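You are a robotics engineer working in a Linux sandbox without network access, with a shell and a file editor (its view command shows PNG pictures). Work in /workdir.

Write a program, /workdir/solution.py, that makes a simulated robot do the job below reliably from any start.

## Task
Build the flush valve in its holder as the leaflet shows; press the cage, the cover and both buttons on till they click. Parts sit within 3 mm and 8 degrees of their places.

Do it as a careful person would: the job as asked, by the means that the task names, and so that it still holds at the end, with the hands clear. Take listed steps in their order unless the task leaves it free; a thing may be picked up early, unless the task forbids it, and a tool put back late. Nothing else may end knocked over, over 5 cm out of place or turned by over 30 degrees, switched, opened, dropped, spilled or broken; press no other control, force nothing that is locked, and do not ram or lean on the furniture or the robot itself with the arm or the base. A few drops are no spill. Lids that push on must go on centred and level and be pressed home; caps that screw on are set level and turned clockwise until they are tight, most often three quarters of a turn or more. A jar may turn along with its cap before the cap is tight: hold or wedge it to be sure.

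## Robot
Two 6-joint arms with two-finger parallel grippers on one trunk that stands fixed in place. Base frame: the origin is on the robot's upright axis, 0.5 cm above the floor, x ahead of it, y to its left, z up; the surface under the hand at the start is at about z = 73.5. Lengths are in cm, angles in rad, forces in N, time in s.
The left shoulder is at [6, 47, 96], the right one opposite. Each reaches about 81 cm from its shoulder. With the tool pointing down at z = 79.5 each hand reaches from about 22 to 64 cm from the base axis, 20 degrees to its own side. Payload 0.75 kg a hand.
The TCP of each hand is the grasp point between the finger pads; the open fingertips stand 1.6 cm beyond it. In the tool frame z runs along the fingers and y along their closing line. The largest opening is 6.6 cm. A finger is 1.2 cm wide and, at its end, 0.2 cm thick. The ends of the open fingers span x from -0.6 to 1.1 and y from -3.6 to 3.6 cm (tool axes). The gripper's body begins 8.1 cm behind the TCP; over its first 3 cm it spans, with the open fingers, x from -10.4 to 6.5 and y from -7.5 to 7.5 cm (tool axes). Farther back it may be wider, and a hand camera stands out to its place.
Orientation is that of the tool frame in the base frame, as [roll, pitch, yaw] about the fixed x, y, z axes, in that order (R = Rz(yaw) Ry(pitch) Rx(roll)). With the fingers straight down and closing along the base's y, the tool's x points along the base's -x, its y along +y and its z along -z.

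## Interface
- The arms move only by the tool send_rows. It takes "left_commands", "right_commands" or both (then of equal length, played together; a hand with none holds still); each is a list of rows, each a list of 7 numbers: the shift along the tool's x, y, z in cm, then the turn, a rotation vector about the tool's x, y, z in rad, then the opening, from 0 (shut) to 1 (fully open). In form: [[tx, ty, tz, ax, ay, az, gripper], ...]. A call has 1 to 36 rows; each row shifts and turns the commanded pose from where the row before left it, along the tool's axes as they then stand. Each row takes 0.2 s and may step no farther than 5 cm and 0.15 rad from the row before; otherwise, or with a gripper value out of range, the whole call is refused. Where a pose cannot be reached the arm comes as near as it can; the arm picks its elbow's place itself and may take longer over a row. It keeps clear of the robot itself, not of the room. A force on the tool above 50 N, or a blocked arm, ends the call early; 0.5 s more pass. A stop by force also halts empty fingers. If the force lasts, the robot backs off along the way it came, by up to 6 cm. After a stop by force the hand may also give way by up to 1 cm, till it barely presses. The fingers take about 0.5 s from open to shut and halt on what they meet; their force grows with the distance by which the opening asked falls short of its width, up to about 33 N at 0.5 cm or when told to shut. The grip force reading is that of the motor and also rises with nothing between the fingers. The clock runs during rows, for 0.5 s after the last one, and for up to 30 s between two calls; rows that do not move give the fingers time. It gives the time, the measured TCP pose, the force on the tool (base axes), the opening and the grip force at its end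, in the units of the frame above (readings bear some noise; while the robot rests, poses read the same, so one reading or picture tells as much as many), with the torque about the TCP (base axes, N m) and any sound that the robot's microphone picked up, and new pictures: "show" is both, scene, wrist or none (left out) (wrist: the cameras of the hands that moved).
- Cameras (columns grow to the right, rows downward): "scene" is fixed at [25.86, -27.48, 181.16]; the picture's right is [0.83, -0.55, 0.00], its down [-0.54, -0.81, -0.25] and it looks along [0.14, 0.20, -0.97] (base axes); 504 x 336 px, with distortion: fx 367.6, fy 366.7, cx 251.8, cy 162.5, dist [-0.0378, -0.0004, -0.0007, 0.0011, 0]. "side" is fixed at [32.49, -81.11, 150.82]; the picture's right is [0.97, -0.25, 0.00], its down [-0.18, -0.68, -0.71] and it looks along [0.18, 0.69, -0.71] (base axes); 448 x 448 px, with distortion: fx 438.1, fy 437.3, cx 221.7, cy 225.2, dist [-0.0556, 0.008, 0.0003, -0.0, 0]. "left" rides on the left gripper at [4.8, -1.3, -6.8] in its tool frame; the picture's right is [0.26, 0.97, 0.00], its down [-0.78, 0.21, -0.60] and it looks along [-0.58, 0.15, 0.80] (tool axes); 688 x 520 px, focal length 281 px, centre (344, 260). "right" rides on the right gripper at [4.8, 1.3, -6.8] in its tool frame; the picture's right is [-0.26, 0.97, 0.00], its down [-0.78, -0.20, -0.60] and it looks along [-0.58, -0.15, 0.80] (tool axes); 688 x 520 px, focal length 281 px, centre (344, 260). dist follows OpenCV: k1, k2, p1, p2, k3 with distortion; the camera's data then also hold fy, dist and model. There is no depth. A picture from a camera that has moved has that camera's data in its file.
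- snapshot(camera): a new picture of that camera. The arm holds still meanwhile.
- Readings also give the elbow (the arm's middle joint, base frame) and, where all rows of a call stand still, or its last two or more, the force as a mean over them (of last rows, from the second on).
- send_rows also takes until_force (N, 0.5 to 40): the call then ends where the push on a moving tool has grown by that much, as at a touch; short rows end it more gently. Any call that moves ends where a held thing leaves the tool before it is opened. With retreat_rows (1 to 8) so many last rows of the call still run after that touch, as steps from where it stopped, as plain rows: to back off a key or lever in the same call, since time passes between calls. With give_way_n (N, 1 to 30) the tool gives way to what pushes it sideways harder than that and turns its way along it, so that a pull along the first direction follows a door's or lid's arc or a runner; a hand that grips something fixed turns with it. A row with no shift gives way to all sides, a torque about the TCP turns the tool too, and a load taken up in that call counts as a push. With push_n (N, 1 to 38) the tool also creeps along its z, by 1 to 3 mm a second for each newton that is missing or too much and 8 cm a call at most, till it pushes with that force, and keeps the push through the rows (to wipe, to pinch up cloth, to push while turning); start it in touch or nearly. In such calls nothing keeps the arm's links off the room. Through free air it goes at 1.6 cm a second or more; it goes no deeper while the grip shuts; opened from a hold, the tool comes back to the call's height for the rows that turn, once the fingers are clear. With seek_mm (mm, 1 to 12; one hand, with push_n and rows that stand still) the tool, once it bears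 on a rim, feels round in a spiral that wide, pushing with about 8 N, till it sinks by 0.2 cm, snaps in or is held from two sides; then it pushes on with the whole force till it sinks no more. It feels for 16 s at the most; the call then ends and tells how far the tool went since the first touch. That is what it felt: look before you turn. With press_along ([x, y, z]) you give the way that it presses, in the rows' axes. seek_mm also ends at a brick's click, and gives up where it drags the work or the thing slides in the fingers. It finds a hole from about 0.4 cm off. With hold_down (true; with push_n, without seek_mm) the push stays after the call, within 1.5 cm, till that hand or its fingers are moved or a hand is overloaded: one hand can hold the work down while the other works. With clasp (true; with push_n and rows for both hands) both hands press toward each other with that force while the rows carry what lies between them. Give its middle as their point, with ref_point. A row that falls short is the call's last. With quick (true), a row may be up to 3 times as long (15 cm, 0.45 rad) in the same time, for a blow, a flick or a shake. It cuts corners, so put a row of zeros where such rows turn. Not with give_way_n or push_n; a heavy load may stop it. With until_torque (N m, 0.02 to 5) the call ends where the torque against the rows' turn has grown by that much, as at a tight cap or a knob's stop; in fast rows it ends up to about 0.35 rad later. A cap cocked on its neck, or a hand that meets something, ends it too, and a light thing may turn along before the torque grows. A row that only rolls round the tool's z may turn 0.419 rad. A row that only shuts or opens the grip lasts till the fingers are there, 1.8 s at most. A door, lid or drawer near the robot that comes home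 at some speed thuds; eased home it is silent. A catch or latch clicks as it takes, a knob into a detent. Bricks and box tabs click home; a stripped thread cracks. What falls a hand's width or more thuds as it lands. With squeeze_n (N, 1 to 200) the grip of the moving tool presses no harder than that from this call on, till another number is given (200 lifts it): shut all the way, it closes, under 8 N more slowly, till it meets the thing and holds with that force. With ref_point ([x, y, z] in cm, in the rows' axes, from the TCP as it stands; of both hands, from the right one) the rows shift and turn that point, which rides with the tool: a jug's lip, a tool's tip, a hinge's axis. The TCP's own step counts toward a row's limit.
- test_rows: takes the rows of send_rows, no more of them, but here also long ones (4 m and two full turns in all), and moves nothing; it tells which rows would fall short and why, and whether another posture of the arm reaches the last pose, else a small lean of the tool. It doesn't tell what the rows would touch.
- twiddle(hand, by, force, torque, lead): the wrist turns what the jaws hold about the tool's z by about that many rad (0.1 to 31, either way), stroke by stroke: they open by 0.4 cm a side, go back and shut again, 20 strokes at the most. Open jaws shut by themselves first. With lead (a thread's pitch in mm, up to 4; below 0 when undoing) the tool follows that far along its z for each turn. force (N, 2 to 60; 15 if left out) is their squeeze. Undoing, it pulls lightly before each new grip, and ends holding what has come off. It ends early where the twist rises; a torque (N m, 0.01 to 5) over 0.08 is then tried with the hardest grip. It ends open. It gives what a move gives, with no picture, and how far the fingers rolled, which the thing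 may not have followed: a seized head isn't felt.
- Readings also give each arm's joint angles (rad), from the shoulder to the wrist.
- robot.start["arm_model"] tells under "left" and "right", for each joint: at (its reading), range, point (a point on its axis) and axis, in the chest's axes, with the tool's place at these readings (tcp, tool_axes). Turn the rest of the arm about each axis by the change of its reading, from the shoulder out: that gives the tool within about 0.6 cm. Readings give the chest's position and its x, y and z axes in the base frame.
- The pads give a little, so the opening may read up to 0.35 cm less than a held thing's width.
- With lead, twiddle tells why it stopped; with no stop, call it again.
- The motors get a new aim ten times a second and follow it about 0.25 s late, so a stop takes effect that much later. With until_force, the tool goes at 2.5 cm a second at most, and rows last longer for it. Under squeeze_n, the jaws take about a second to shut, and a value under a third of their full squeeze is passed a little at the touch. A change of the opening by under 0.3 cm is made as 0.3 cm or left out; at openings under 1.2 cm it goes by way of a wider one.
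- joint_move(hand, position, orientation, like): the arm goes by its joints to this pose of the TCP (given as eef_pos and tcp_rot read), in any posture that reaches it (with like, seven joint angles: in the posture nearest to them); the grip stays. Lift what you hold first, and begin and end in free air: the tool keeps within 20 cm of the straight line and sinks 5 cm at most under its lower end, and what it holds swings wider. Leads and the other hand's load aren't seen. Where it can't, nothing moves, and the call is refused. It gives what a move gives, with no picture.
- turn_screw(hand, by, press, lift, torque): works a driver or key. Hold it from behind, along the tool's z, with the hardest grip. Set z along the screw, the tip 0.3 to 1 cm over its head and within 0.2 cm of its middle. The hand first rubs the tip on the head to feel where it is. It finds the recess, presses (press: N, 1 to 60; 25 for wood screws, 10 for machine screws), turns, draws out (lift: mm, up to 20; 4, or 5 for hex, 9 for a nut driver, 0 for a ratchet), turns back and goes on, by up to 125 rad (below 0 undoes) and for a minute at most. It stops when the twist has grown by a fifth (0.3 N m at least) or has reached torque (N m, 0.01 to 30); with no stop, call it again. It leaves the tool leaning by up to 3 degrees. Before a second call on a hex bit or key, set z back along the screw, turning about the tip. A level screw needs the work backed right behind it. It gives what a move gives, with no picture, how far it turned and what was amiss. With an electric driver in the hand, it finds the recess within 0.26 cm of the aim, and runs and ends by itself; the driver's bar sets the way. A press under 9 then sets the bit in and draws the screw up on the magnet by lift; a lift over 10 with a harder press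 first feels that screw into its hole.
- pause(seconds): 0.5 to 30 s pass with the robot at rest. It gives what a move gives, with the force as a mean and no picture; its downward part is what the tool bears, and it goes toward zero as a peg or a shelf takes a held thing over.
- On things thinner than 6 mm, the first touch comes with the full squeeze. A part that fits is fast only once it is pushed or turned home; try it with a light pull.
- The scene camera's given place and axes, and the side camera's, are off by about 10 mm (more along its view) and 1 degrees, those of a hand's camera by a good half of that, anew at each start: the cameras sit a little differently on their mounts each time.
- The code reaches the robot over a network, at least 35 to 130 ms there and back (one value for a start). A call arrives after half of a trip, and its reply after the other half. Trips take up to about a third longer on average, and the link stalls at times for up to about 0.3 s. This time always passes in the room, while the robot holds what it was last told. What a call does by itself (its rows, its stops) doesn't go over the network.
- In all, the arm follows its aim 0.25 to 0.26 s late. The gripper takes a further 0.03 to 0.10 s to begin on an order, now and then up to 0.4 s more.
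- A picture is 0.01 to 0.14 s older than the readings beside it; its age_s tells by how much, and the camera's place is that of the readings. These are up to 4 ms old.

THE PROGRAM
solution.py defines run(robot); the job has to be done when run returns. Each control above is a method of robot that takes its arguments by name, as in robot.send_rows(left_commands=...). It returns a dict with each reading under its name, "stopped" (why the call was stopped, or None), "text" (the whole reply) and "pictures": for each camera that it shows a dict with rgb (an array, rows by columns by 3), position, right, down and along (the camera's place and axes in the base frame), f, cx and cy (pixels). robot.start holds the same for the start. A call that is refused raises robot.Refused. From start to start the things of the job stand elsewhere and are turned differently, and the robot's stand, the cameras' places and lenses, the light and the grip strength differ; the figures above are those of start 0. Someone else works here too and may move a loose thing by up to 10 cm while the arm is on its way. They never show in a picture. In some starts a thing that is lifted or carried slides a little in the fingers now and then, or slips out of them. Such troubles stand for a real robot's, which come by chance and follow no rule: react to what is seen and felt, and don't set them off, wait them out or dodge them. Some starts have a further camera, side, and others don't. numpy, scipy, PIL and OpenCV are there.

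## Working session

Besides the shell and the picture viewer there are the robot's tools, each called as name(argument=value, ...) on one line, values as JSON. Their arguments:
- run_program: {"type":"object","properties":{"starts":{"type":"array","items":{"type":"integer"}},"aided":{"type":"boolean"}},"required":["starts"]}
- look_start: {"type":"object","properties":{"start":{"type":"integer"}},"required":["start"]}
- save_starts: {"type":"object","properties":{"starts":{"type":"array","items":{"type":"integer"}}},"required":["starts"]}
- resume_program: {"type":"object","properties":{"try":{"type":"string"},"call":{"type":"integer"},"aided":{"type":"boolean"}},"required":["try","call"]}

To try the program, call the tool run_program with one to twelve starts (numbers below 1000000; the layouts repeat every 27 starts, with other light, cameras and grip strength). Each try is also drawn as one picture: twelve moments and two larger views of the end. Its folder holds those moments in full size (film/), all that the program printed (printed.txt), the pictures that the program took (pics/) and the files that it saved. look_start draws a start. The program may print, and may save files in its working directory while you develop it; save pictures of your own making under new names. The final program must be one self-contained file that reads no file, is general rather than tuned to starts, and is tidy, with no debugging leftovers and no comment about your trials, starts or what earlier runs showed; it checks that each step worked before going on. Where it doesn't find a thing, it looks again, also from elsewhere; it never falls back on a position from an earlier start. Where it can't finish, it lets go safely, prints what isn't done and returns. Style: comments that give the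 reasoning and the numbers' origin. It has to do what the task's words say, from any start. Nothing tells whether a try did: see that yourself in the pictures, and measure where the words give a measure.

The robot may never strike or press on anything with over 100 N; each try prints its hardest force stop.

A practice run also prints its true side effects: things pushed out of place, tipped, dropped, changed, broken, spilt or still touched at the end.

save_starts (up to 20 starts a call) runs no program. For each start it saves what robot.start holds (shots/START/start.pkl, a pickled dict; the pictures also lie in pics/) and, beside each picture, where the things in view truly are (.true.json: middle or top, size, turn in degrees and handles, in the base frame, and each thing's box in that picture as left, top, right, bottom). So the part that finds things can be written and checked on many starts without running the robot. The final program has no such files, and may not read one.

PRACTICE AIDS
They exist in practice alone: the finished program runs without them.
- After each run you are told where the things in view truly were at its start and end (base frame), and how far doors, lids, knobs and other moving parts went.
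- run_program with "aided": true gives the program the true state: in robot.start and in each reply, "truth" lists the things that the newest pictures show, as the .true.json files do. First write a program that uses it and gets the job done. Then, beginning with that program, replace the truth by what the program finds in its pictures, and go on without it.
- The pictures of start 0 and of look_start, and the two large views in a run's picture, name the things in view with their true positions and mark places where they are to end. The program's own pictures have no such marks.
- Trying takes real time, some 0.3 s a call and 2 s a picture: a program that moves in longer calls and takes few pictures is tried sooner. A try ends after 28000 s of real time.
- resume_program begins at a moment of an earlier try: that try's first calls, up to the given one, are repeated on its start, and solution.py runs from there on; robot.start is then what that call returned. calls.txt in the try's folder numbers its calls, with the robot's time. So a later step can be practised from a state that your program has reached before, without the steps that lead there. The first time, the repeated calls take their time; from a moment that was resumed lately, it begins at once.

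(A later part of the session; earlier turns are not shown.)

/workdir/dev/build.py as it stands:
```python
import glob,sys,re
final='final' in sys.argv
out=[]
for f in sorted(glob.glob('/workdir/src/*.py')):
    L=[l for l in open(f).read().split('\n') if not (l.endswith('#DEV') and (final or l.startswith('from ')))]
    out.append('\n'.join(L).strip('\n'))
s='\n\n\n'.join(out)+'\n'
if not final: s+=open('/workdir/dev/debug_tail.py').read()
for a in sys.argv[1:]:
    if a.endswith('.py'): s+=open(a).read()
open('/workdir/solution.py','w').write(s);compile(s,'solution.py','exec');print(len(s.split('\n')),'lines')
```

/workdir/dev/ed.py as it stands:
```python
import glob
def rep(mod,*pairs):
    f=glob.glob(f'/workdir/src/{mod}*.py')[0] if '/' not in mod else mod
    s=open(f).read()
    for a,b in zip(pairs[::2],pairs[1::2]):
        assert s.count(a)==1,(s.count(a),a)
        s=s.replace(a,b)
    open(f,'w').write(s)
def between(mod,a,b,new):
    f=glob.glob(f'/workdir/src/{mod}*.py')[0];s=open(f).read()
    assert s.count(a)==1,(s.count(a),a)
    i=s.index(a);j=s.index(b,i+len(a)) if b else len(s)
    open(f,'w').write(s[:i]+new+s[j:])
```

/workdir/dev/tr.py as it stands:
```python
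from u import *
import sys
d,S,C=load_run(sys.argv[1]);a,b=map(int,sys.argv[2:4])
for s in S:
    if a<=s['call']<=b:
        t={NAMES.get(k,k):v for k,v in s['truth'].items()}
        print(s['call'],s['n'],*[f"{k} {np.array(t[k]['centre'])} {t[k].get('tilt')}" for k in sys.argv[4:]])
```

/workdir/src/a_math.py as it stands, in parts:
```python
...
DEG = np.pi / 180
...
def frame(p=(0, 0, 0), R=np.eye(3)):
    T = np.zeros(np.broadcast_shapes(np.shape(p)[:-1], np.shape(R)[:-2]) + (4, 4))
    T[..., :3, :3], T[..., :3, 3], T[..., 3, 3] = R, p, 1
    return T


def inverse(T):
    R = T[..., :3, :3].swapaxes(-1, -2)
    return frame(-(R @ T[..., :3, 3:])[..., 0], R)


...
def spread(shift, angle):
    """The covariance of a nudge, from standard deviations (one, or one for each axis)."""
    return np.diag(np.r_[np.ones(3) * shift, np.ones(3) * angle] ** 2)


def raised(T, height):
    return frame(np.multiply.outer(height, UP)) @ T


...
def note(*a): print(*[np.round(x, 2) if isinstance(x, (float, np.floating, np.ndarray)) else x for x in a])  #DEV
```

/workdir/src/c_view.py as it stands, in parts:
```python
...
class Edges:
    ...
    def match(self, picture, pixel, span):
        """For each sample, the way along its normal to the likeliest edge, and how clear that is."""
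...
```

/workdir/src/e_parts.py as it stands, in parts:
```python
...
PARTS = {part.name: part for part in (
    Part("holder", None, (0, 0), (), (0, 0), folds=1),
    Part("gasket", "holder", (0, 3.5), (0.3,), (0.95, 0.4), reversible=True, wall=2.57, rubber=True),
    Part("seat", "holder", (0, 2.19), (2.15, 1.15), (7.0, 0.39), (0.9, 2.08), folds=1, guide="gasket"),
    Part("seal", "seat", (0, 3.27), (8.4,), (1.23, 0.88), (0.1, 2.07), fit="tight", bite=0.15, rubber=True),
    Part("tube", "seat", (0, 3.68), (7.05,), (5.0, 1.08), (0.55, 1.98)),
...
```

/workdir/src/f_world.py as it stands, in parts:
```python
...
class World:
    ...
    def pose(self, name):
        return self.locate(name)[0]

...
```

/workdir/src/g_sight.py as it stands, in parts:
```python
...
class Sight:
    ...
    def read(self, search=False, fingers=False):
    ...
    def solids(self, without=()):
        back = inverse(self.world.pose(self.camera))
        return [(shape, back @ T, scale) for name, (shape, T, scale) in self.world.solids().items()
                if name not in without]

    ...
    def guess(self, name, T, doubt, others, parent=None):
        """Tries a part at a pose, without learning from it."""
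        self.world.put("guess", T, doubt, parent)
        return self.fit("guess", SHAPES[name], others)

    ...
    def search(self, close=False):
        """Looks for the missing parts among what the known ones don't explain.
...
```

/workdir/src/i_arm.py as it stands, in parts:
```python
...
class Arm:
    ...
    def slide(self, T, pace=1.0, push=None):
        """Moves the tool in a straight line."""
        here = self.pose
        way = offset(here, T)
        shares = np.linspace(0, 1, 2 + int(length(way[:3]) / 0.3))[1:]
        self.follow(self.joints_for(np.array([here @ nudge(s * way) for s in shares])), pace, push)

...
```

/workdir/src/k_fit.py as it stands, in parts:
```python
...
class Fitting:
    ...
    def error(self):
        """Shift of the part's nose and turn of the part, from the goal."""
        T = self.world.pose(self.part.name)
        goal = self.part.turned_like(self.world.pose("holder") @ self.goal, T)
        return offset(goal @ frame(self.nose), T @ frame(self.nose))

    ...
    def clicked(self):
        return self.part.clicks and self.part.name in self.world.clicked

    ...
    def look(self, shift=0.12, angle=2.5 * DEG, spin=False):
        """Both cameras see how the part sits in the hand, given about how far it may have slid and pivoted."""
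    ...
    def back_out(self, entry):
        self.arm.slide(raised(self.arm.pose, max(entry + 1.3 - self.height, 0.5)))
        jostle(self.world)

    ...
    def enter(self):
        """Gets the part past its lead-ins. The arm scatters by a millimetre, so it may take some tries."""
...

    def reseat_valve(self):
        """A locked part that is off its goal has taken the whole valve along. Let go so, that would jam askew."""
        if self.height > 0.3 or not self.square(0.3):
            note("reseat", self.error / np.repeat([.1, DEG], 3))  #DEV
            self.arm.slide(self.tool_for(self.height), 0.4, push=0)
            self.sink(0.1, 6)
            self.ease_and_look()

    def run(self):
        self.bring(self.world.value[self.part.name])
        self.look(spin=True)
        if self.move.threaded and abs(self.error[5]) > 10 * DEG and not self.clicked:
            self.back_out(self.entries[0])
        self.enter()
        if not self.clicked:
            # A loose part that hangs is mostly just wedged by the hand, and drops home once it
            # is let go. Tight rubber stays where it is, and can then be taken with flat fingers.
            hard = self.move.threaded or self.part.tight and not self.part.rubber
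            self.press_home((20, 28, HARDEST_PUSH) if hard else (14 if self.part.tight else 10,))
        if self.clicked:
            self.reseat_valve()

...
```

```bash
cd /workdir && W=125 dev/lg 042_start426 556 660 "settle|aim|choose|#" | head -80; dev/py dev/tr.py 042_start426 575 1077 cover cage pipe seat | awk '{k=$0; sub(/^[0-9]+ [0-9]+/,"",k); if(k!=p)print; p=k}' | head -20; cat > /tmp/q.py <<'EOF'
from u import *
S,C=pickle.load(open('/workdir/runs/042_start426/log.pkl','rb'))
print(C[600][3]['text'][:900]); print(C[629][1], C[629][3].keys())
for k in ('top cover','valve cage','valve seat','overflow pipe'): print(S[-1]['truth'][k])
EOF
dev/py /tmp/q.py
```

```text
565 gap 4.93 expected 5.04 32.30
567 in hand change [1.9 -0.1 1.4 -0.6 -0.8 -0.5] 4.93
571 error [-4.6 3.5 51.6 0.3 0.4 0.5] [-4.4 3.4 51.4 0.5 1.2 0.4]
572 sink 0 [-0.3 -0.7 38.5 -0.1 0.1 0.3] [1.6, -0.9, 1.0] 4.93
573 sink 0 [-0.2 -1.5 33.5 -0.3 0.2 0.1] [-2.1, 2.7, 0.5] 4.93
575 error [-0.2 -1.5 33.5 -0.3 0.2 0.1] [-0. -1.6 33. -0.2 0.3 0.1]
578 sink 0 [-0.6 -0.3 20.1 0. 0.1 -0.1] [0.6, -0.6, 1.6] 4.93
581 error [-0.5 -0.4 19.2 0.1 0. 0. ] [-0.5 -0.5 18.5 -0. 0.1 -0.1]
582 sink 0 [-1.6 -0.1 12.2 -0.4 0.3 0.2] [2.0, -1.8, -0.6] 4.93
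584 error [-1.6 -0.1 12.2 -0.4 0.3 0.2] [-1.7 -0.3 11.6 -0.1 0.3 0.3]
586 sink 0 [-0.5 -0.4 1.5 -0.1 -0.1 0.4] [1.4, -2.5, 4.6] 4.93
589 error [0. -0.4 1. -0.1 -0.3 0.5] [-0.3 -0.4 0.7 0. 0.3 0.5]
590 sink 0 [-0.6 0. 0.8 -0.1 -0.1 0.1] [-5.0, 3.4, 1.8] 4.93
591 sink 4 [0.8 0.1 0.6 0.1 -0.1 -0.1] [-5.5, 4.2, 6.8] 4.93
592 sink 7 [0.8 0.2 0.5 0.3 -0.3 -0. ] [1.8, -2.1, 13.8] 4.93
593 sink 11 [0.7 0.1 0.4 0.2 -0.3 0. ] [-4.0, 2.0, 13.9] 4.93
594 sink 15 [0.8 0.4 0.3 0.1 -0.1 0.3] [-0.3, -0.3, 17.6] 4.93
595 sink 18 [0.7 0.5 0.2 0.2 -0.1 0.3] [-1.1, 0.1, 21.6] 4.93
596 sink 20 [0.7 0.4 0.2 0.2 -0.1 0.2] [-1.4, 0.3, 20.5] 4.93
599 error [0.9 0.9 0.7 0.1 -0.2 -0. ] [1. 0.7 0.4 0.1 1.2 0.1]
600 sink 0 [0.8 0.2 0.7 0.1 -0.4 0.2] [0.2, -1.6, 4.8] 4.93
601 sink 4 [0.7 0.2 0.7 0.1 -0.3 0.1] [-4.4, 1.5, 3.9] 4.93
602 sink 7 [1.1 0.6 0.6 0.1 -0.3 0.2] [0.3, 2.2, 13.0] 4.93
603 sink 11 [1. 0.5 0.5 0.1 -0.1 0.1] [-0.5, 0.2, 14.6] 4.93
604 sink 15 [0.9 0.4 0.5 0.3 -0.3 0.2] [4.6, -3.0, 20.5] 4.93
605 sink 18 [0.8 0.4 0.5 0.3 -0.3 0.3] [-2.6, 0.3, 19.2] 4.93
606 sink 22 [0.8 0.5 0.4 0.1 0.1 0.3] [-3.6, 1.0, 21.0] 4.93
607 sink 25 [0.8 0.6 0.2 0.3 -0.3 0.3] [7.0, -5.2, 31.4] 4.93
608 sink 28 [0.6 0.4 0.2 0.3 -0.1 0.2] [-4.2, 0.2, 25.9] 4.93
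611 error [0.9 0.4 0.9 0.3 0.1 0.2] [0.4 0.1 0.4 0.3 1.1 0.3]
612 sink 0 [0.8 0.5 1. -0. -0.4 0.4] [2.9, -1.0, 9.2] 4.93
613 sink 4 [0.8 0.4 0.9 0.1 -0.4 0.3] [1.0, -2.5, 9.6] 4.93
614 sink 8 [1. 0.5 0.9 0.1 -0.1 -0.1] [-1.1, 1.2, 9.7] 4.93
615 sink 12 [0.8 0.3 0.8 0.2 -0.4 0. ] [3.6, -2.6, 17.4] 4.93
616 sink 15 [0.7 0.3 0.7 0.2 -0.3 0.1] [-1.4, 0.4, 17.5] 4.93
617 sink 19 [0.7 0.6 0.6 0.2 -0.1 0.3] [-1.0, -0.2, 20.3] 4.93
618 sink 23 [0.8 0.7 0.5 0.2 -0.1 0.2] [2.6, -2.3, 26.9] 4.93
619 sink 26 [0.8 0.7 0.4 0.2 -0.2 0.4] [4.8, -4.4, 32.0] 4.93
620 sink 30 [0.6 0.6 0.3 0.2 -0.2 0.4] [0.4, -0.8, 32.0] 4.93
621 sink 34 [0.3 0.4 0.3 0.2 -0.1 0.1] [-4.7, 0.5, 30.3] 4.93
622 sink 36 [-0. 0.3 0.2 0.3 0. 0.1] [-1.6, -1.9, 34.7] 4.93
625 error [0.4 0.1 0.9 0.2 0.1 -0.2] [0.4 -0.1 0.5 0.3 0.8 -0.1]
630 placed [7.4 7. ] [0.1 0.1 0. -0.5 0.6 0.5]
630 plan press cover 0 40.00 [0.7 2.8]
642 sink 3 [0.5 0.4 0.1 -0.2 -0.1 0.2] [-1.1, 1.1, 4.9] 0.00
643 sink 7 [0.4 -0.1 -0.4 -0. -0.4 -0.2] [1.5, -0.7, 11.5] 0.00
644 sink 7 [0.3 -0. -0.4 0.1 -0. -0.1] [-0.8, 1.2, 13.3] 0.00
645 sink 10 [0.4 -0. -0.5 0.1 -0.2 0. ] [-0.1, 0.8, 13.5] 0.00
646 sink 14 [0.2 0. -0.6 -0. 0.2 -0.4] [-4.1, 2.9, 16.2] 0.00
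647 sink 18 [0.2 0.1 -0.7 0.2 0.2 -0.4] [1.9, -2.1, 16.9] 0.00
648 sink 21 [0.1 0.3 -0.8 0.7 0.1 -0.3] [2.6, -2.8, 20.2] 0.00
649 sink 25 [0.1 0.2 -0.9 -0. 0.1 -0.6] [-5.7, 2.6, 21.9] 0.00
650 sink 28 [0.2 0.4 -1. 0.3 0.2 -0.2] [5.8, -2.9, 25.4] 0.00
651 sink 32 [0.2 0.6 -1.1 0.5 0.3 -0.2] [3.3, -3.4, 33.3] 0.00
652 sink 35 [0.1 0.6 -1.2 0.6 0.3 -0.3] [1.4, -2.4, 33.9] 0.00
653 sink 36 [0.1 0.6 -1.2 0.6 0.3 -0.3] [-1.0, -3.6, 34.8] 0.00
658 placed [7.4 7. ] [-0.2 0. 0.4 0.1 0.7 0.9]
658 plan press cover 0 20.00 [0.8 2.6]
575 214 cover [50.6  6.5 91.2] 1 cage [50.8  8.5 83.2] 0 pipe [50.7  3.6 84.6] 0 seat [50.8  6.6 81.9] 0
580 215 cover [50.7  6.6 89.8] 1 cage [50.8  8.5 83.2] 0 pipe [50.7  3.6 84.6] 0 seat [50.8  6.6 81.9] 0
583 217 cover [50.8  6.7 89.1] 1 cage [50.8  8.5 83.2] 1 pipe [50.7  3.6 84.7] 1 seat [50.8  6.7 81.9] 1
588 219 cover [50.8  6.6 88.1] 1 cage [50.8  8.5 83.2] 0 pipe [50.6  3.6 84.6] 0 seat [50.7  6.6 81.9] 0
589 220 cover [50.8  6.6 88. ] 1 cage [50.8  8.5 83.2] 1 pipe [50.7  3.7 84.7] 1 seat [50.7  6.7 81.9] 1
598 221 cover [50.8  6.5 88. ] 0 cage [50.9  8.5 83.2] 0 pipe [50.7  3.6 84.6] 0 seat [50.8  6.6 81.9] 0
624 225 cover [50.8  6.5 88. ] 0 cage [50.9  8.5 83.2] 0 pipe [50.6  3.6 84.6] 0 seat [50.8  6.6 81.9] 0
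629 227 cover [50.8  6.5 87.9] 0 cage [50.9  8.5 83.2] 0 pipe [50.6  3.6 84.6] 0 seat [50.8  6.6 81.9] 0
711 245 cover [50.8  6.5 87.9] 0 cage [50.9  8.4 83.2] 0 pipe [50.6  3.5 84.6] 0 seat [50.8  6.6 81.9] 0
722 250 cover [50.8  6.4 87.9] 0 cage [50.9  8.4 83.2] 0 pipe [50.6  3.5 84.6] 0 seat [50.8  6.6 81.9] 0
732 252 cover [50.9  6.4 88. ] 0 cage [50.9  8.4 83.2] 0 pipe [50.6  3.5 84.6] 0 seat [50.8  6.5 81.9] 0
744 254 cover [50.8  6.4 88. ] 0 cage [50.9  8.4 83.2] 0 pipe [50.5  3.5 84.6] 0 seat [50.8  6.5 81.9] 0
764 258 cover [50.8  6.4 87.9] 0 cage [50.9  8.4 83.2] 0 pipe [50.5  3.5 84.6] 0 seat [50.8  6.5 81.9] 0
819 270 cover [50.8  6.4 87.9] 0 cage [50.9  8.3 83.2] 0 pipe [50.6  3.4 84.6] 0 seat [50.8  6.5 81.9] 0
847 276 cover [50.8  6.4 87.9] 0 cage [50.9  8.3 83.2] 0 pipe [50.6  3.5 84.6] 0 seat [50.8  6.5 81.9] 0
858 280 cover [50.8  6.4 88. ] 0 cage [50.9  8.4 83.2] 0 pipe [50.6  3.5 84.6] 0 seat [50.8  6.5 81.9] 0
860 281 cover [50.8  6.4 88. ] 0 cage [50.9  8.4 83.2] 0 pipe [50.6  3.5 84.6] 0 seat [50.8  6.6 81.9] 0
870 283 cover [50.8  6.4 87.9] 0 cage [50.9  8.3 83.2] 0 pipe [50.5  3.4 84.6] 0 seat [50.7  6.5 81.9] 0
882 285 cover [50.8  6.4 88. ] 0 cage [50.9  8.4 83.2] 0 pipe [50.5  3.5 84.6] 0 seat [50.8  6.5 81.9] 0
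897 287 cover [50.8  6.4 87.9] 0 cage [50.9  8.4 83.2] 0 pipe [50.5  3.5 84.6] 0 seat [50.8  6.5 81.9] 0
time_s: 944.8
left_eef_pos: [50.99, 8.6, 89.53]
left_tcp_rot: [3.101, 0.583, 1.553]
left_force: [-4.4, 1.5, 3.9]
left_ft_torque: [-0.17, -0.11, 0.01]
left_finger_gap: 4.93
left_gripper_force: 31.6
left_joint angles: [0.553, 0.686, 0.0, 1.197, 0.576, 0.981, -1.283]
left_elbow: [26.11, 34.61, 115.4]
right_eef_pos: [35.92, 2.51, 94.15]
right_tcp_rot: [-3.035, 0.749, -2.412]
right_force: [-2.3, -4.2, 0.6]
right_ft_torque: [-0.06, 0.07, -0.05]
right_finger_gap: 6.6
right_gripper_force: 0.1
right_joint angles: [1.159, 0.447, 0.0, 1.527, -0.702, 0.623, 0.935]
right_elbow: [13.4, -30.2, 120.49]
left joints allow a turn about the tool's z of: [1.745, -4.189]
chest position: [-0.01, 0.0, 96.01]
chest axes: [[1.0, 0.0, 0.0001], [0.0, 1.0, 0.0], [-0.0001, 0.0, 1.0]]
snapshot dict_keys(['stopped', 'text', 'taken', 'truth'])
{'name': 'top cover', 'centre': [50.8, 6.4, 88.0], 'size': [9.0, 5.1, 2.2], 'yaw': -92.0, 'tilt': 0, 'foot_top_z': [86.9, 89.0]}
{'name': 'valve cage', 'centre': [50.9, 8.3, 83.2], 'size': [4.9, 4.9, 8.6], 'yaw': 42.0, 'tilt': 0, 'foot_top_z': [78.9, 87.5]}
{'name': 'valve seat', 'centre': [50.8, 6.5, 81.9], 'size': [9.2, 5.5, 11.1], 'yaw': -93.0, 'tilt': 0, 'foot_top_z': [76.3, 87.4]}
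{'name': 'overflow pipe', 'centre': [50.6, 3.4, 84.6], 'size': [2.4, 2.4, 11.5], 'yaw': -150.0, 'tilt': 0, 'foot_top_z': [78.9, 90.3]}
```

```bash
cd /workdir && cat > /tmp/q.py <<'EOF'
from u import *
import re,os
S,C=pickle.load(open('/workdir/runs/042_start426/log.pkl','rb'))
for c in C:
    t=c[3]['text']
    if re.search('snap|click|heard|sound',t): print(c[0],c[1],[l for l in t.split('\n') if re.search('snap|click|heard|sound',l)])
for c in C[583:591]: print(c[0],c[1],c[3].get('time_s'),c[3].get('left_eef_pos'),c[3].get('left_force'),len(c[2].get('left_commands',[])), c[3]['text'][:80] if c[1]=='snapshot' else '')
rows={}
for d in sorted(glob.glob('/workdir/runs/03[3-9]*')+glob.glob('/workdir/runs/04*')):
    if not os.path.exists(d+'/log.txt'): continue
    L=open(d+'/log.txt').read().split('\n');p=None
    for i,l in enumerate(L):
        m=re.match(r'\d+ plan (?:press )?(cage|cover|big|small)',l)
        if m:p=m.group(1)
        if "'snap'" in l:
            m=re.match(r'\d+ sink (\d+) \[\S+ \S+ (\S+)',L[i+1])
            rows.setdefault(p,[]).append((int(m.group(1)),float(m.group(2))) if m else (-1,0))
for p,r in rows.items(): print(p,' '.join(f'{a}/{b:.0f}' for a,b in sorted(r)))
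EOF
dev/py /tmp/q.py; W=125 dev/lg 042_start426 425 467 "settle|aim|choose|#" | head -40
```

```text
450 send_rows ['heard: snap']
584 snapshot None None None 0 taken
585 send_rows 926.1 [50.94, 8.62, 90.51] [-0.5, -0.4, 1.6] 1 
586 send_rows 927.7 [50.89, 8.67, 89.66] [1.4, -2.5, 4.6] 5 
587 send_rows 928.5 [50.89, 8.63, 89.61] [2.2, -2.8, 6.0] 1 
588 snapshot None None None 0 taken
589 snapshot None None None 0 taken
590 send_rows 930.7 [50.91, 8.7, 89.57] [-5.0, 3.4, 1.8] 3 
591 send_rows 932.3 [50.91, 8.56, 89.55] [-5.5, 4.2, 6.8] 5 
cage -1/0 0/-0 1/0 2/2 3/1 4/-0 4/-0 4/0 4/0 4/1 4/1 4/1 4/1 4/1 4/1 4/2 5/0 8/0 8/0 8/0 8/1 8/1 9/0 9/1 10/-1 11/0 12/0 14/-0 15/-0 15/0 15/0 16/1 17/-1 19/-0 19/0 19/0 19/1 20/-2 20/-1 20/-1 20/-0 20/-0 20/0 20/0 20/0 20/1 20/1 21/0 22/-1 22/-0 22/-0 22/-0 22/0 22/0 22/0 23/-0 23/0 23/0 23/0 23/0 24/-2 24/-1 24/1 24/2 25/-1 26/-0 27/-1 27/-0 27/0 28/-1 28/-1 28/-1
cover -1/0 0/-0 0/-0 0/0 0/0 0/1 0/11 2/1 4/-0 4/-0 4/0 4/0 4/0 4/0 4/0 4/1 7/-1 8/-0 8/-0 8/0 8/0 8/0 9/-0 9/0 9/1 10/0 11/0 12/-0 12/-0 12/0 12/1 14/-1 15/-0 15/-0 15/0 16/-0 16/0 16/0 16/0 17/1 18/-0 19/-0 19/0 20/-1 20/-1 20/-0 20/-0 20/-0 20/-0 20/0 20/-0 20/-0 20/-0 20/0 21/-1 21/0 23/-1 23/-0 23/-0 23/0 23/0 24/-0 25/-1 26/-1 26/-0 27/-2 27/0 27/0 28/-1 30/-0 36/-0
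big 0/1 0/1 3/-2 4/0 4/0 4/1 6/-0 7/-1 7/-1 8/-0 8/-0 8/-0 8/-0 8/-0 11/-0 11/-0 12/-0 13/0 14/-3 14/-1 14/-1 15/-2 15/-1 15/-0 15/-0 16/1 16/1 17/-1 18/-1 18/-1 18/-0 18/-0 18/0 19/-0 19/-0 19/-0 19/-0 20/-1 20/-1 20/-0 20/0 20/0 20/0 20/0 20/1 21/-1 21/-1 21/0 22/-1 23/0 24/-1 24/-0 25/-1 25/-1 25/-1 25/-1 25/-1 25/-1 25/-1 25/-0 26/-2 26/-1 26/-0 26/0 26/1 27/-2 28/-2 28/-2 28/-1 28/-1 28/-1
small -1/0 -1/0 0/-1 0/1 0/1 2/1 3/0 6/-2 7/-1 7/-1 8/-0 8/0 8/1 8/1 11/-0 11/-0 11/-0 12/0 13/1 15/-0 15/0 15/0 16/-1 16/-0 16/-0 17/-1 17/-1 17/-0 17/1 17/1 18/-0 18/-0 19/-1 19/-0 19/-0 19/-0 19/-0 19/0 19/0 19/1 20/-0 20/-0 20/-0 20/0 20/0 20/0 20/0 20/0 20/1 20/1 21/-1 21/-1 21/-1 22/-0 23/-0 23/-0 23/0 23/1 24/-0 24/0 24/1 25/-2 25/-1 26/-0 26/0 28/-1 28/-0 32/-2 32/-1 36/-1
429 sink 0 [-2.6 -1.1 66. 0.2 0.6 0.3] [-0.4, -0.7, 1.2] 4.76
430 sink 1 [-0.5 0.7 59.3 0.2 0.5 0.2] [1.0, -0.3, 1.0] 4.76
433 error [-0.2 2.1 58.3 0.4 0.4 -0.1] [-0.2 1.9 58.1 0.3 0.5 -0. ]
434 sink 0 [-1.8 1.8 51.4 0.5 0.5 0.1] [0.7, 0.5, 0.6] 4.76
435 sink 0 [-2.1 0.8 44.4 0.3 0.5 0.1] [-0.8, -0.2, 1.0] 4.76
436 sink 1 [0.6 -0.6 34. -0.1 -0.1 -0.1] [-2.3, 3.0, -0.6] 4.76
437 sink 0 [-1.7 1.5 27.7 0.2 0.2 0.1] [-0.2, 0.3, 1.5] 4.76
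438 sink 1 [-0.8 0.8 19. 0.3 0.2 0.2] [0.8, -0.1, 1.3] 4.76
439 sink 0 [-1.8 1.4 15.7 0.3 0.3 0.1] [0.6, -1.0, 1.2] 4.76
441 error [-1.8 1.4 15.7 0.3 0.3 0.1] [-1.7 0.8 15.1 -0.1 0.3 0. ]
446 sink 0 [-0.3 -0.1 1.7 0.1 0.1 0.5] [-1.1, 0.1, 2.3] 4.76
449 error [-0.3 0.1 1.7 0.2 0.2 0.5] [0.1 0.1 0.6 0.2 -0. 0.3]
450 !! {'heard': 'snap'}
450 sink 0 [0.2 -0.1 -0.3 0.1 -0.2 0.2] [0.9, 0.9, 4.4] 4.76
453 error [0.1 0.1 -0.3 0.2 -0.1 0.2] [0.4 -0.3 -0.4 -0.3 -0.3 0.2]
457 error [-0.6 -0.6 10. -0.4 -0.4 0.4] [-0.4 -0.8 9.6 -0.6 -0.3 0.6]
457 LIFT and reseat
457 reseat [-0.4 -0.8 9.6 -0.6 -0.3 0.6]
459 sink 0 [1.1 -0.9 0.3 -0. -0.1 0.2] [0.9, 0.0, 3.2] 4.76
462 error [0.6 -0.5 0.1 0.1 0. 0.3] [0.7 -0.9 -0.4 -0.2 -0.2 0.2]
467 placed [6.8 6. ] [0. -0.1 -0.1 -0.1 -0.7 0. ]
467 == pipe
467 plan pipe right tilt 75 stops 0 costs 0.00 0.40
```

```bash
cd /workdir; grep -n "HARDEST_PUSH =\|STIFFNESS =" -B4 src/*.py; for d in runs/03* runs/04* runs/02*; do n=$(grep -c "plan press" $d/log.txt 2>/dev/null); [ "${n:-0}" -ge 3 ] && echo "$d $(grep 'plan press' $d/log.txt | awk '{print $4}' | sort | uniq -c | tr '\n' ' ') $(tail -2 $d/printed.txt | head -1)"; done
cat > solution.py <<'EOF'
import numpy as np
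from scipy.spatial.transform import Rotation
def run(robot):
    r = robot.start
    def show(r):
        t = {x['name']: x['centre'] for x in r.get('truth', [])}
        print(r['left_eef_pos'], r['left_force'], r.get('heard'), r.get('stopped'), t.get('top cover'), t.get('valve seat'))
    show(r)
    R = Rotation.from_euler('xyz', r['left_tcp_rot']).as_matrix()
    down = r['left_force'][2] > 20
    for k in range(8 if down else 5):
        r = robot.send_rows(left_commands=[[*(R.T @ [0, 0, -0.12 if down else 0.2]), 0, 0, 0, 0]] * 3, show='wrist')
        show(r)
        if r['stopped'] or r.get('heard'): break
EOF
```

```text
src/d_robot.py-16-HIGHEST = np.array([2.0, 1.2, 2.9, 2.95, 2.1, 2.95])
src/d_robot.py-17-# A motor's aim may lie beyond these, up to the joint's true end.
src/d_robot.py-18-AIM_RANGE = (-3.04, -1.8, CRANK + 4 * DEG, -3.04, 2 * DEG, -3.04), (3.04, 1.218, 3.1, 3.04, 2.19, 3.04)
src/d_robot.py-19-# How hard each joint pulls toward its aim, in N cm per rad (from pressing on a fixed surface).
src/d_robot.py:20:STIFFNESS = np.array([7600, 26500, 22700, 5000, 10500, 5000])
src/d_robot.py-21-# Push fits take up to about 28 N; the robot stops itself at 50 N.
src/d_robot.py:22:HARDEST_PUSH = 36
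runs/033_start243       1 big       1 cage       1 funnel       1 small  The valve is built.
runs/035_start298       1 big       2 small  The valve is built.
runs/035_start326       1 big       2 small  The valve is built.
runs/035_start329       1 cage       1 cover       1 pipe       1 small  The valve is built.
runs/039_start392       1 big       1 cage       2 small  The valve is built.
runs/042_start426      10 cover  Not fitted: cover, funnel, big button, small button
runs/042_start427       1 big       1 cage       1 cover  The valve is built.
runs/024_start120       5 pipe  Not fitted: pipe, cover, funnel, big button, small button
runs/024_start142       1 big       1 cage       1 small  The valve is built.
runs/024_start143       1 big       1 cover       2 pipe       1 small  The valve is built.
runs/024_start144       1 big       1 cage       1 cover       1 pipe       1 small  The valve is built.
runs/024_start145       1 big       1 cage       1 cover       1 pipe       1 small  The valve is built.
runs/024_start146       1 big       1 cage       1 cover       1 small  The valve is built.
runs/024_start147       1 cage       5 pipe  Not fitted: pipe, cover, funnel, big button, small button
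runs/025_start120       1 big       1 cover       1 pipe       1 small  The valve is built.
runs/025_start139       1 big       1 cage       1 cover       1 pipe       1 small  The valve is built.
runs/025_start147       1 big       1 cage       1 cover       1 pipe       1 small  The valve is built.
runs/025_start148       1 big       1 cage       1 pipe       1 small  The valve is built.
runs/025_start163       1 big       1 cage       1 cover       1 pipe       1 small  The valve is built.
runs/025_start164       1 big       1 cage       1 cover       1 pipe       2 small  The valve is built.
runs/025_start165       1 big       1 cage       1 cover       1 pipe  The valve is built.
runs/026_start171       1 big       1 cage       1 cover       2 small  The valve is built.
```

resume_program(try="042_start426", call=589, aided=true)

```text
start 426: the program ran to its end; ended at 935 s after 5 calls; force stops 0; side effects: valve cover is still touched; picture: runs/043_start426/film.png
truly, at the start (base frame, cm): tank gasket middle [59.9, 32.8, 74.7], turned 127.0 degrees; valve seat middle [27.7, 23.3, 79.8], turned -116.0 degrees; valve seal middle [32.9, 41.4, 74.8], turned 31.0 degrees; lift tube middle [48.5, 22.6, 77.7], turned -152.0 degrees; green float middle [77.7, 33.5, 75.2], turned 169.0 degrees; blue float middle [54.4, 44.5, 75.6], turned -73.0 degrees; overflow pipe middle [46.9, -10.2, 80.0], turned -119.0 degrees; overflow funnel middle [36.1, 12.7, 75.6], turned 14.0 degrees; valve cage middle [62.9, -5.0, 76.7], turned 47.0 degrees; top cover middle [54.2, -34.8, 75.4], turned -74.0 degrees; big button middle [31.7, -18.2, 74.9], turned -14.0 degrees; small button middle [53.1, -6.8, 74.9], turned -110.0 degrees
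truly, at the end (base frame, cm): tank gasket middle [50.7, 8.4, 78.2], turned 99.0 degrees; valve seat middle [50.7, 6.9, 82.9], turned -91.0 degrees; valve seal middle [50.7, 8.6, 80.9], turned 58.0 degrees; lift tube middle [50.8, 8.8, 84.2], turned 75.0 degrees; green float middle [50.8, 8.8, 82.8], turned 75.0 degrees; blue float middle [50.8, 9.0, 85.1], turned 128.0 degrees; overflow pipe middle [50.7, 4.0, 85.8], turned -149.0 degrees; overflow funnel middle [36.1, 12.7, 75.6], turned 14.0 degrees; valve cage middle [50.8, 8.8, 84.1], turned 44.0 degrees; top cover middle [50.9, 7.1, 89.0], turned -90.0 degrees; big button middle [31.7, -18.2, 74.9], turned -14.0 degrees; small button middle [53.1, -6.8, 74.9], turned -110.0 degrees; valve leaflet middle [81.0, 5.5, 86.9], turned -82.0 degrees
[50.91, 8.67, 89.56] [2.7, -1.9, 5.4] snap None [50.8, 6.6, 88.0] [50.7, 6.7, 81.9]
[50.9, 8.75, 89.59] [-1.0, -0.3, -0.7] None None [50.8, 6.7, 88.0] [50.7, 6.7, 82.0]
[50.9, 8.95, 89.68] [-1.2, 0.3, -3.6] None None [50.8, 6.9, 88.2] [50.7, 6.8, 82.1]
[50.92, 9.09, 89.84] [0.2, -0.3, -3.5] None None [50.8, 7.1, 88.4] [50.7, 6.9, 82.3]
[50.95, 9.09, 90.18] [1.5, -0.9, -5.5] None None [50.8, 7.1, 88.7] [50.7, 6.9, 82.6]
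[50.97, 9.08, 90.51] [2.4, -1.5, -4.5] None None [50.9, 7.1, 89.0] [50.7, 6.9, 82.9]
```

```bash
cd /workdir && cat > /tmp/e6.py <<'EOF'
from ed import *
rep('k_',
'''    def reseat_valve(self):
''', '''    def try_pull(self):
        """A click between two calls goes unheard. But a locked part that is lifted takes the loose valve along."""
        world, part = self.world, self.part
        names, doubt = {"seat", part.host}, spread(0.08, DEG)
        before = {name: inverse(world.pose("holder")) @ world.pose(name) for name in (part.name, *names)}
        self.arm.slide(raised(self.arm.pose, 0.8), 0.4)
        self.look()
        lift = inverse(world.pose("holder")) @ world.pose(part.name) @ inverse(before[part.name])
        stayed, came = (np.mean([sight.guess(name, motion @ before[name], doubt, sight.solids(names), "holder").merit
                                 for name in names for sight in (self.arm.sight, self.watcher.sight)])
                        for motion in (frame(), lift))
        note("pull", self.height, stayed, came)  #DEV
        if came > stayed + 0.03:
            world.clicked.add(part.name)

    def reseat_valve(self):
''',
'''        if self.move.threaded and abs(self.error[5]) > 10 * DEG and not self.clicked:
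            self.back_out(self.entries[0])
''', '''        if self.move.threaded and not self.clicked:
            if abs(self.error[5]) > 10 * DEG:
                self.back_out(self.entries[0])
            elif self.part.clicks and self.height < 0.25:
                self.try_pull()
''')
EOF
dev/py /tmp/e6.py
cat > dev/x_deaf.py <<'EOF'


# doesn't hear some clicks; for other parts pulls once before they are pressed
_read = Arm.read
def _rng(arm, name):
    seed = int(abs(arm.robot.start['left_eef_pos'][0] * 1e4 + arm.robot.start['pictures']['left']['rgb'][:9, :9].sum()))
    return np.random.default_rng(seed + list(PARTS).index(name))
def read(self, reply):
    if reply.get('heard') and _rng(self, self.world.in_work).random() < 0.55:
        note('DEAF', self.world.in_work); print('DEAF', self.world.in_work); reply = {**reply, 'heard': None}; DEAF.add(self.world.in_work)
    _read(self, reply)
Arm.read = read
DEAF = set(); PULLED = set()
_press_home = Fitting.press_home
def press_home(self, forces):
    if self.part.clicks and self.part.name not in PULLED | DEAF:
        PULLED.add(self.part.name); note('EARLY PULL', self.part.name); self.try_pull()
        if self.clicked: self.reseat_valve(); self.world.clicked.discard(self.part.name)
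        self.enter()
        if self.clicked: return
    _press_home(self, forces)
Fitting.press_home = press_home
EOF
python3 dev/build.py dev/x_deaf.py; python3 -c "import solution"
```

```text
2703 lines
```

run_program(starts=[432,433,434,435,436,437,438,439], aided=true)

```text
start 432: the program ran to its end; ended at 1233 s after 823 calls; force stops 0; side effects: none; picture: runs/044_start432/film.png
truly, at the start (base frame, cm): tank gasket middle [37.9, 27.3, 74.0], turned -77.0 degrees; valve seat middle [33.5, -11.0, 79.5], turned -29.0 degrees; valve seal middle [21.2, 15.6, 74.1], turned -152.0 degrees; lift tube middle [48.9, 18.6, 77.3], turned -138.0 degrees; green float middle [43.7, 4.5, 74.5], turned -172.0 degrees; blue float middle [61.9, 26.2, 74.9], turned -7.0 degrees; overflow pipe middle [66.4, -23.4, 79.7], turned -99.0 degrees; overflow funnel middle [39.2, -47.0, 74.9], turned 74.0 degrees; valve cage middle [49.4, -49.3, 76.1], turned -70.0 degrees; top cover middle [45.5, -27.5, 74.7], turned -150.0 degrees; big button middle [46.3, -39.6, 74.2], turned -172.0 degrees; small button middle [40.7, -20.0, 74.2], turned 1.0 degrees
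truly, at the end (base frame, cm): tank gasket middle [49.3, -7.5, 77.5], turned -2.0 degrees; valve seat middle [49.4, -9.5, 81.7], turned -84.0 degrees; valve seal middle [49.3, -7.5, 79.6], turned -33.0 degrees; lift tube middle [49.2, -7.5, 83.2], turned -95.0 degrees; green float middle [49.1, -7.4, 81.7], turned -65.0 degrees; blue float middle [49.2, -7.4, 84.1], turned 28.0 degrees; overflow pipe middle [66.4, -23.4, 79.7], turned -99.0 degrees; overflow funnel middle [39.2, -47.0, 74.9], turned 74.0 degrees; valve cage middle [49.2, -7.5, 83.1], turned -130.0 degrees; top cover middle [45.5, -27.5, 74.7], turned -150.0 degrees; big button middle [46.3, -39.6, 74.2], turned -172.0 degrees; small button middle [40.7, -20.0, 74.2], turned 1.0 degrees
DEAF cage
cage: it has left the fingers
cage: it has left the fingers
Not fitted: cage, pipe, cover, funnel, big button, small button
823 sim 1233.30 real 2744.91 pictures 250

start 433: the program ran to its end; ended at 1094 s after 762 calls; force stops 0; side effects: none; picture: runs/044_start433/film.png
truly, at the start (base frame, cm): tank gasket middle [31.3, 3.4, 74.2], turned 46.0 degrees; valve seat middle [43.9, 18.5, 79.5], turned -127.0 degrees; valve seal middle [35.4, 40.4, 74.3], turned -32.0 degrees; lift tube middle [54.9, 20.1, 77.3], turned -83.0 degrees; green float middle [32.7, -7.8, 74.7], turned 17.0 degrees; blue float middle [47.7, 31.8, 75.1], turned -3.0 degrees; overflow pipe middle [44.4, -26.9, 79.7], turned -77.0 degrees; overflow funnel middle [48.5, -19.3, 75.1], turned 148.0 degrees; valve cage middle [56.7, -0.9, 76.3], turned 2.0 degrees; top cover middle [62.3, -13.5, 74.9], turned -71.0 degrees; big button middle [52.6, -40.2, 74.4], turned -23.0 degrees; small button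 middle [56.3, -28.0, 74.4], turned -168.0 degrees
truly, at the end (base frame, cm): tank gasket middle [47.8, -0.3, 77.5], turned 132.0 degrees; valve seat middle [47.8, -2.3, 81.6], turned -89.0 degrees; valve seal middle [47.8, -0.4, 79.6], turned 158.0 degrees; lift tube middle [47.8, -0.3, 83.1], turned 140.0 degrees; green float middle [47.8, -0.3, 81.7], turned 100.0 degrees; blue float middle [47.7, -0.3, 84.0], turned -130.0 degrees; overflow pipe middle [47.9, -5.4, 84.5], turned -110.0 degrees; overflow funnel middle [47.9, -5.4, 90.6], turned -140.0 degrees; valve cage middle [47.8, -0.4, 83.0], turned 135.0 degrees; top cover middle [47.8, -2.4, 87.9], turned -89.0 degrees; big button middle [47.8, 0.5, 89.0], turned 91.0 degrees; small button middle [47.8, -1.7, 89.0], turned -89.0 degrees
DEAF small button
The valve is built.
762 sim 1093.60 real 2409.01 pictures 265

start 434: the program ran to its end; ended at 1515 s after 1030 calls; force stops 0; side effects: none; picture: runs/044_start434/film.png
truly, at the start (base frame, cm): tank gasket middle [31.3, -4.9, 74.1], turned 113.0 degrees; valve seat middle [34.1, 13.8, 79.3], turned -169.0 degrees; valve seal middle [57.3, -4.7, 74.2], turned -164.0 degrees; lift tube middle [44.3, 4.8, 77.2], turned 63.0 degrees; green float middle [39.0, -10.7, 74.6], turned 158.0 degrees; blue float middle [55.4, 5.5, 75.0], turned -127.0 degrees; overflow pipe middle [48.6, -30.4, 79.5], turned -84.0 degrees; overflow funnel middle [55.1, -27.7, 75.0], turned 38.0 degrees; valve cage middle [58.0, -39.7, 76.1], turned 155.0 degrees; top cover middle [52.8, -17.7, 74.8], turned 104.0 degrees; big button middle [65.2, -48.2, 74.3], turned 107.0 degrees; small button middle [34.4, -35.0, 74.3], turned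 62.0 degrees
truly, at the end (base frame, cm): tank gasket middle [49.1, -4.4, 77.4], turned -161.0 degrees; valve seat middle [49.0, -6.3, 81.4], turned -94.0 degrees; valve seal middle [49.1, -4.4, 79.4], turned -120.0 degrees; lift tube middle [49.1, -4.3, 82.9], turned -58.0 degrees; green float middle [49.2, -4.4, 81.4], turned -128.0 degrees; blue float middle [49.1, -4.3, 83.7], turned -118.0 degrees; overflow pipe middle [48.7, -9.4, 84.2], turned -100.0 degrees; overflow funnel middle [48.7, -9.3, 90.3], turned 110.0 degrees; valve cage middle [49.1, -4.4, 82.8], turned -49.0 degrees; top cover middle [49.0, -6.4, 87.7], turned -94.0 degrees; big button middle [49.2, -3.5, 88.8], turned -94.0 degrees; small button middle [49.0, -5.6, 88.8], turned 85.0 degrees
DEAF cover
big button: the right arm can't reach there
big button: it has turned too far in the fingers
The valve is built.
1030 sim 1514.40 real 3257.60 pictures 328

start 435: the program ran to its end; ended at 2022 s after 1371 calls; force stops 0; side effects: none; picture: runs/044_start435/film.png
truly, at the start (base frame, cm): tank gasket middle [58.5, 19.2, 74.5], turned -105.0 degrees; valve seat middle [35.0, 3.9, 79.7], turned 108.0 degrees; valve seal middle [55.6, -9.9, 74.6], turned -169.0 degrees; lift tube middle [50.6, 32.3, 77.6], turned 90.0 degrees; green float middle [56.8, 45.1, 75.0], turned -175.0 degrees; blue float middle [47.8, 46.5, 75.4], turned 110.0 degrees; overflow pipe middle [45.7, -10.8, 79.9], turned -65.0 degrees; overflow funnel middle [34.5, -22.3, 75.4], turned -174.0 degrees; valve cage middle [62.7, 3.3, 76.5], turned -167.0 degrees; top cover middle [60.7, -34.8, 75.1], turned 111.0 degrees; big button middle [40.6, -7.5, 74.7], turned -137.0 degrees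; small button middle [64.3, -5.0, 74.7], turned -6.0 degrees
truly, at the end (base frame, cm): tank gasket middle [53.7, 7.4, 77.8], turned -172.0 degrees; valve seat middle [53.5, 5.5, 81.8], turned -95.0 degrees; valve seal middle [53.6, 7.4, 79.9], turned 134.0 degrees; lift tube middle [53.7, 7.4, 83.2], turned -16.0 degrees; green float middle [53.6, 7.4, 81.8], turned -179.0 degrees; blue float middle [53.8, 7.4, 84.1], turned 103.0 degrees; overflow pipe middle [53.2, 2.5, 84.6], turned -105.0 degrees; overflow funnel middle [53.2, 2.5, 90.6], turned 126.0 degrees; valve cage middle [53.7, 7.4, 83.1], turned -140.0 degrees; top cover middle [53.5, 5.4, 88.0], turned -95.0 degrees; big button middle [53.7, 8.3, 89.1], turned -95.0 degrees; small button middle [64.3, -5.0, 74.7], turned -6.0 degrees
DEAF cover
DEAF big button
Not fitted: big button, small button
1371 sim 2022.20 real 6141.07 pictures 405

start 436: the program ran to its end; ended at 856 s after 602 calls; force stops 0; side effects: none; picture: runs/044_start436/film.png
truly, at the start (base frame, cm): tank gasket middle [27.1, 19.8, 75.4], turned -39.0 degrees; valve seat middle [39.3, 16.4, 80.8], turned 123.0 degrees; valve seal middle [51.6, 43.1, 75.5], turned -26.0 degrees; lift tube middle [63.7, 21.6, 78.6], turned 36.0 degrees; green float middle [56.5, 22.4, 75.9], turned 2.0 degrees; blue float middle [33.6, 1.1, 76.3], turned 25.0 degrees; overflow pipe middle [47.9, -25.2, 81.0], turned -63.0 degrees; overflow funnel middle [54.0, -49.7, 76.3], turned 11.0 degrees; valve cage middle [55.6, -18.0, 77.5], turned -80.0 degrees; top cover middle [35.2, -9.2, 76.1], turned 25.0 degrees; big button middle [45.7, -13.3, 75.6], turned -136.0 degrees; small button middle [35.8, -19.5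, 75.6], turned 151.0 degrees
truly, at the end (base frame, cm): tank gasket middle [47.4, -1.0, 78.8], turned 22.0 degrees; valve seat middle [47.3, -2.9, 82.9], turned -90.0 degrees; valve seal middle [47.3, -1.0, 80.9], turned -32.0 degrees; lift tube middle [47.4, -1.0, 84.4], turned 25.0 degrees; green float middle [47.4, -1.1, 82.9], turned -138.0 degrees; blue float middle [47.4, -1.1, 85.3], turned -12.0 degrees; overflow pipe middle [47.3, -6.1, 85.8], turned -86.0 degrees; overflow funnel middle [47.3, -6.1, 92.0], turned -29.0 degrees; valve cage middle [47.4, -1.0, 84.3], turned -136.0 degrees; top cover middle [47.3, -3.1, 89.3], turned -90.0 degrees; big button middle [47.4, -0.1, 90.5], turned 90.0 degrees; small button middle [47.4, -2.3, 90.5], turned -92.0 degrees
The valve is built.
602 sim 856.30 real 1883.93 pictures 224

start 437: the program ran to its end; ended at 1526 s after 1071 calls; force stops 0; side effects: none; picture: runs/044_start437/film.png
truly, at the start (base frame, cm): tank gasket middle [56.8, 21.6, 74.7], turned 14.0 degrees; valve seat middle [32.3, 39.0, 80.1], turned 69.0 degrees; valve seal middle [55.7, 52.4, 74.8], turned 98.0 degrees; lift tube middle [50.4, 30.5, 77.9], turned 2.0 degrees; green float middle [57.5, 6.6, 75.2], turned -32.0 degrees; blue float middle [39.9, 24.8, 75.6], turned -47.0 degrees; overflow pipe middle [66.3, -11.6, 80.2], turned -102.0 degrees; overflow funnel middle [49.7, -32.9, 75.6], turned -31.0 degrees; valve cage middle [48.9, -14.2, 76.8], turned 20.0 degrees; top cover middle [25.1, -0.9, 75.4], turned -21.0 degrees; big button middle [45.8, -3.5, 74.9], turned -134.0 degrees; small button middle [63.7, -3.6, 74.9], turned 124.0 degrees
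truly, at the end (base frame, cm): tank gasket middle [47.3, 9.5, 78.1], turned 119.0 degrees; valve seat middle [47.5, 7.5, 82.2], turned -84.0 degrees; valve seal middle [47.3, 9.4, 80.2], turned -95.0 degrees; lift tube middle [47.3, 9.3, 83.7], turned -70.0 degrees; green float middle [47.2, 9.3, 82.2], turned -70.0 degrees; blue float middle [47.2, 9.4, 84.6], turned -73.0 degrees; overflow pipe middle [47.9, 4.3, 85.1], turned -1.0 degrees; overflow funnel middle [47.9, 4.3, 91.3], turned -57.0 degrees; valve cage middle [47.3, 9.4, 83.6], turned -129.0 degrees; top cover middle [47.5, 7.3, 88.6], turned -83.0 degrees; big button middle [47.2, 10.3, 89.7], turned 97.0 degrees; small button middle [47.4, 8.1, 89.7], turned -84.0 degrees
gasket: it isn't between the fingers
DEAF cover
DEAF big button
DEAF small button
The valve is built.
1071 sim 1525.80 real 4113.56 pictures 342

start 438: the program ran to its end; ended at 1500 s after 1080 calls; force stops 0; side effects: none; picture: runs/044_start438/film.png
truly, at the start (base frame, cm): tank gasket middle [52.1, 10.6, 74.3], turned -83.0 degrees; valve seat middle [42.9, 29.8, 79.5], turned -5.0 degrees; valve seal middle [59.5, 33.1, 74.4], turned 75.0 degrees; lift tube middle [41.7, 1.2, 77.4], turned 75.0 degrees; green float middle [58.2, -21.6, 74.8], turned -49.0 degrees; blue float middle [66.6, 30.4, 75.2], turned 135.0 degrees; overflow pipe middle [47.4, -34.5, 79.7], turned -87.0 degrees; overflow funnel middle [32.8, -22.4, 75.2], turned 50.0 degrees; valve cage middle [64.0, -33.1, 76.3], turned 144.0 degrees; top cover middle [27.2, -31.5, 75.0], turned 96.0 degrees; big button middle [45.4, -44.2, 74.5], turned -164.0 degrees; small button middle [38.9, -16.4, 74.5], turned -166.0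 degrees
truly, at the end (base frame, cm): tank gasket middle [49.8, -4.3, 77.6], turned -56.0 degrees; valve seat middle [49.7, -6.1, 81.6], turned -96.0 degrees; valve seal middle [49.9, -4.3, 79.6], turned 7.0 degrees; lift tube middle [49.9, -4.2, 83.0], turned 73.0 degrees; green float middle [49.9, -4.2, 81.6], turned 38.0 degrees; blue float middle [49.9, -4.2, 83.9], turned 77.0 degrees; overflow pipe middle [49.4, -9.2, 84.3], turned 30.0 degrees; overflow funnel middle [49.4, -9.1, 90.4], turned -32.0 degrees; valve cage middle [49.8, -4.3, 82.9], turned -51.0 degrees; top cover middle [49.7, -6.2, 87.7], turned -95.0 degrees; big button middle [49.9, -3.4, 88.8], turned -94.0 degrees; small button middle [49.7, -5.5, 88.8], turned -95.0 degrees
seal: the left arm fell short (stopped in row 9 (left hand): the held thing left the tool; the commanded pose is now the measured one)
DEAF cover
DEAF small button
The valve is built.
1080 sim 1500.40 real 4090.63 pictures 342

start 439: the program ran to its end; ended at 1653 s after 1132 calls; force stops 0; side effects: none; picture: runs/044_start439/film.png
truly, at the start (base frame, cm): tank gasket middle [27.8, 3.5, 74.2], turned 164.0 degrees; valve seat middle [47.8, 27.7, 79.6], turned 72.0 degrees; valve seal middle [42.5, -13.9, 74.3], turned -110.0 degrees; lift tube middle [37.2, 41.6, 77.4], turned -145.0 degrees; green float middle [66.9, 28.4, 74.7], turned -149.0 degrees; blue float middle [37.3, 9.9, 75.1], turned -1.0 degrees; overflow pipe middle [49.4, -11.8, 79.8], turned -54.0 degrees; overflow funnel middle [54.5, -41.4, 75.1], turned 122.0 degrees; valve cage middle [57.8, -10.2, 76.3], turned 116.0 degrees; top cover middle [31.4, -28.0, 74.9], turned -37.0 degrees; big button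 middle [38.8, -1.1, 74.4], turned -130.0 degrees; small button middle [48.5, -17.0, 74.4], turned 5.0 degrees
truly, at the end (base frame, cm): tank gasket middle [48.3, 2.4, 77.6], turned -110.0 degrees; valve seat middle [48.4, 0.4, 81.8], turned -88.0 degrees; valve seal middle [48.3, 2.5, 79.8], turned 2.0 degrees; lift tube middle [48.3, 2.4, 83.3], turned -116.0 degrees; green float middle [48.2, 2.5, 81.8], turned 170.0 degrees; blue float middle [48.2, 2.5, 84.2], turned 65.0 degrees; overflow pipe middle [48.5, -2.8, 84.7], turned -57.0 degrees; overflow funnel middle [48.5, -2.7, 91.0], turned -147.0 degrees; valve cage middle [48.3, 2.4, 83.2], turned -133.0 degrees; top cover middle [48.4, 0.3, 88.3], turned -87.0 degrees; big button middle [48.3, 3.4, 89.5], turned -88.0 degrees; small button middle [48.4, 1.1, 89.5], turned 93.0 degrees
DEAF cover
DEAF big button
The valve is built.
1132 sim 1652.80 real 3587.96 pictures 354
```

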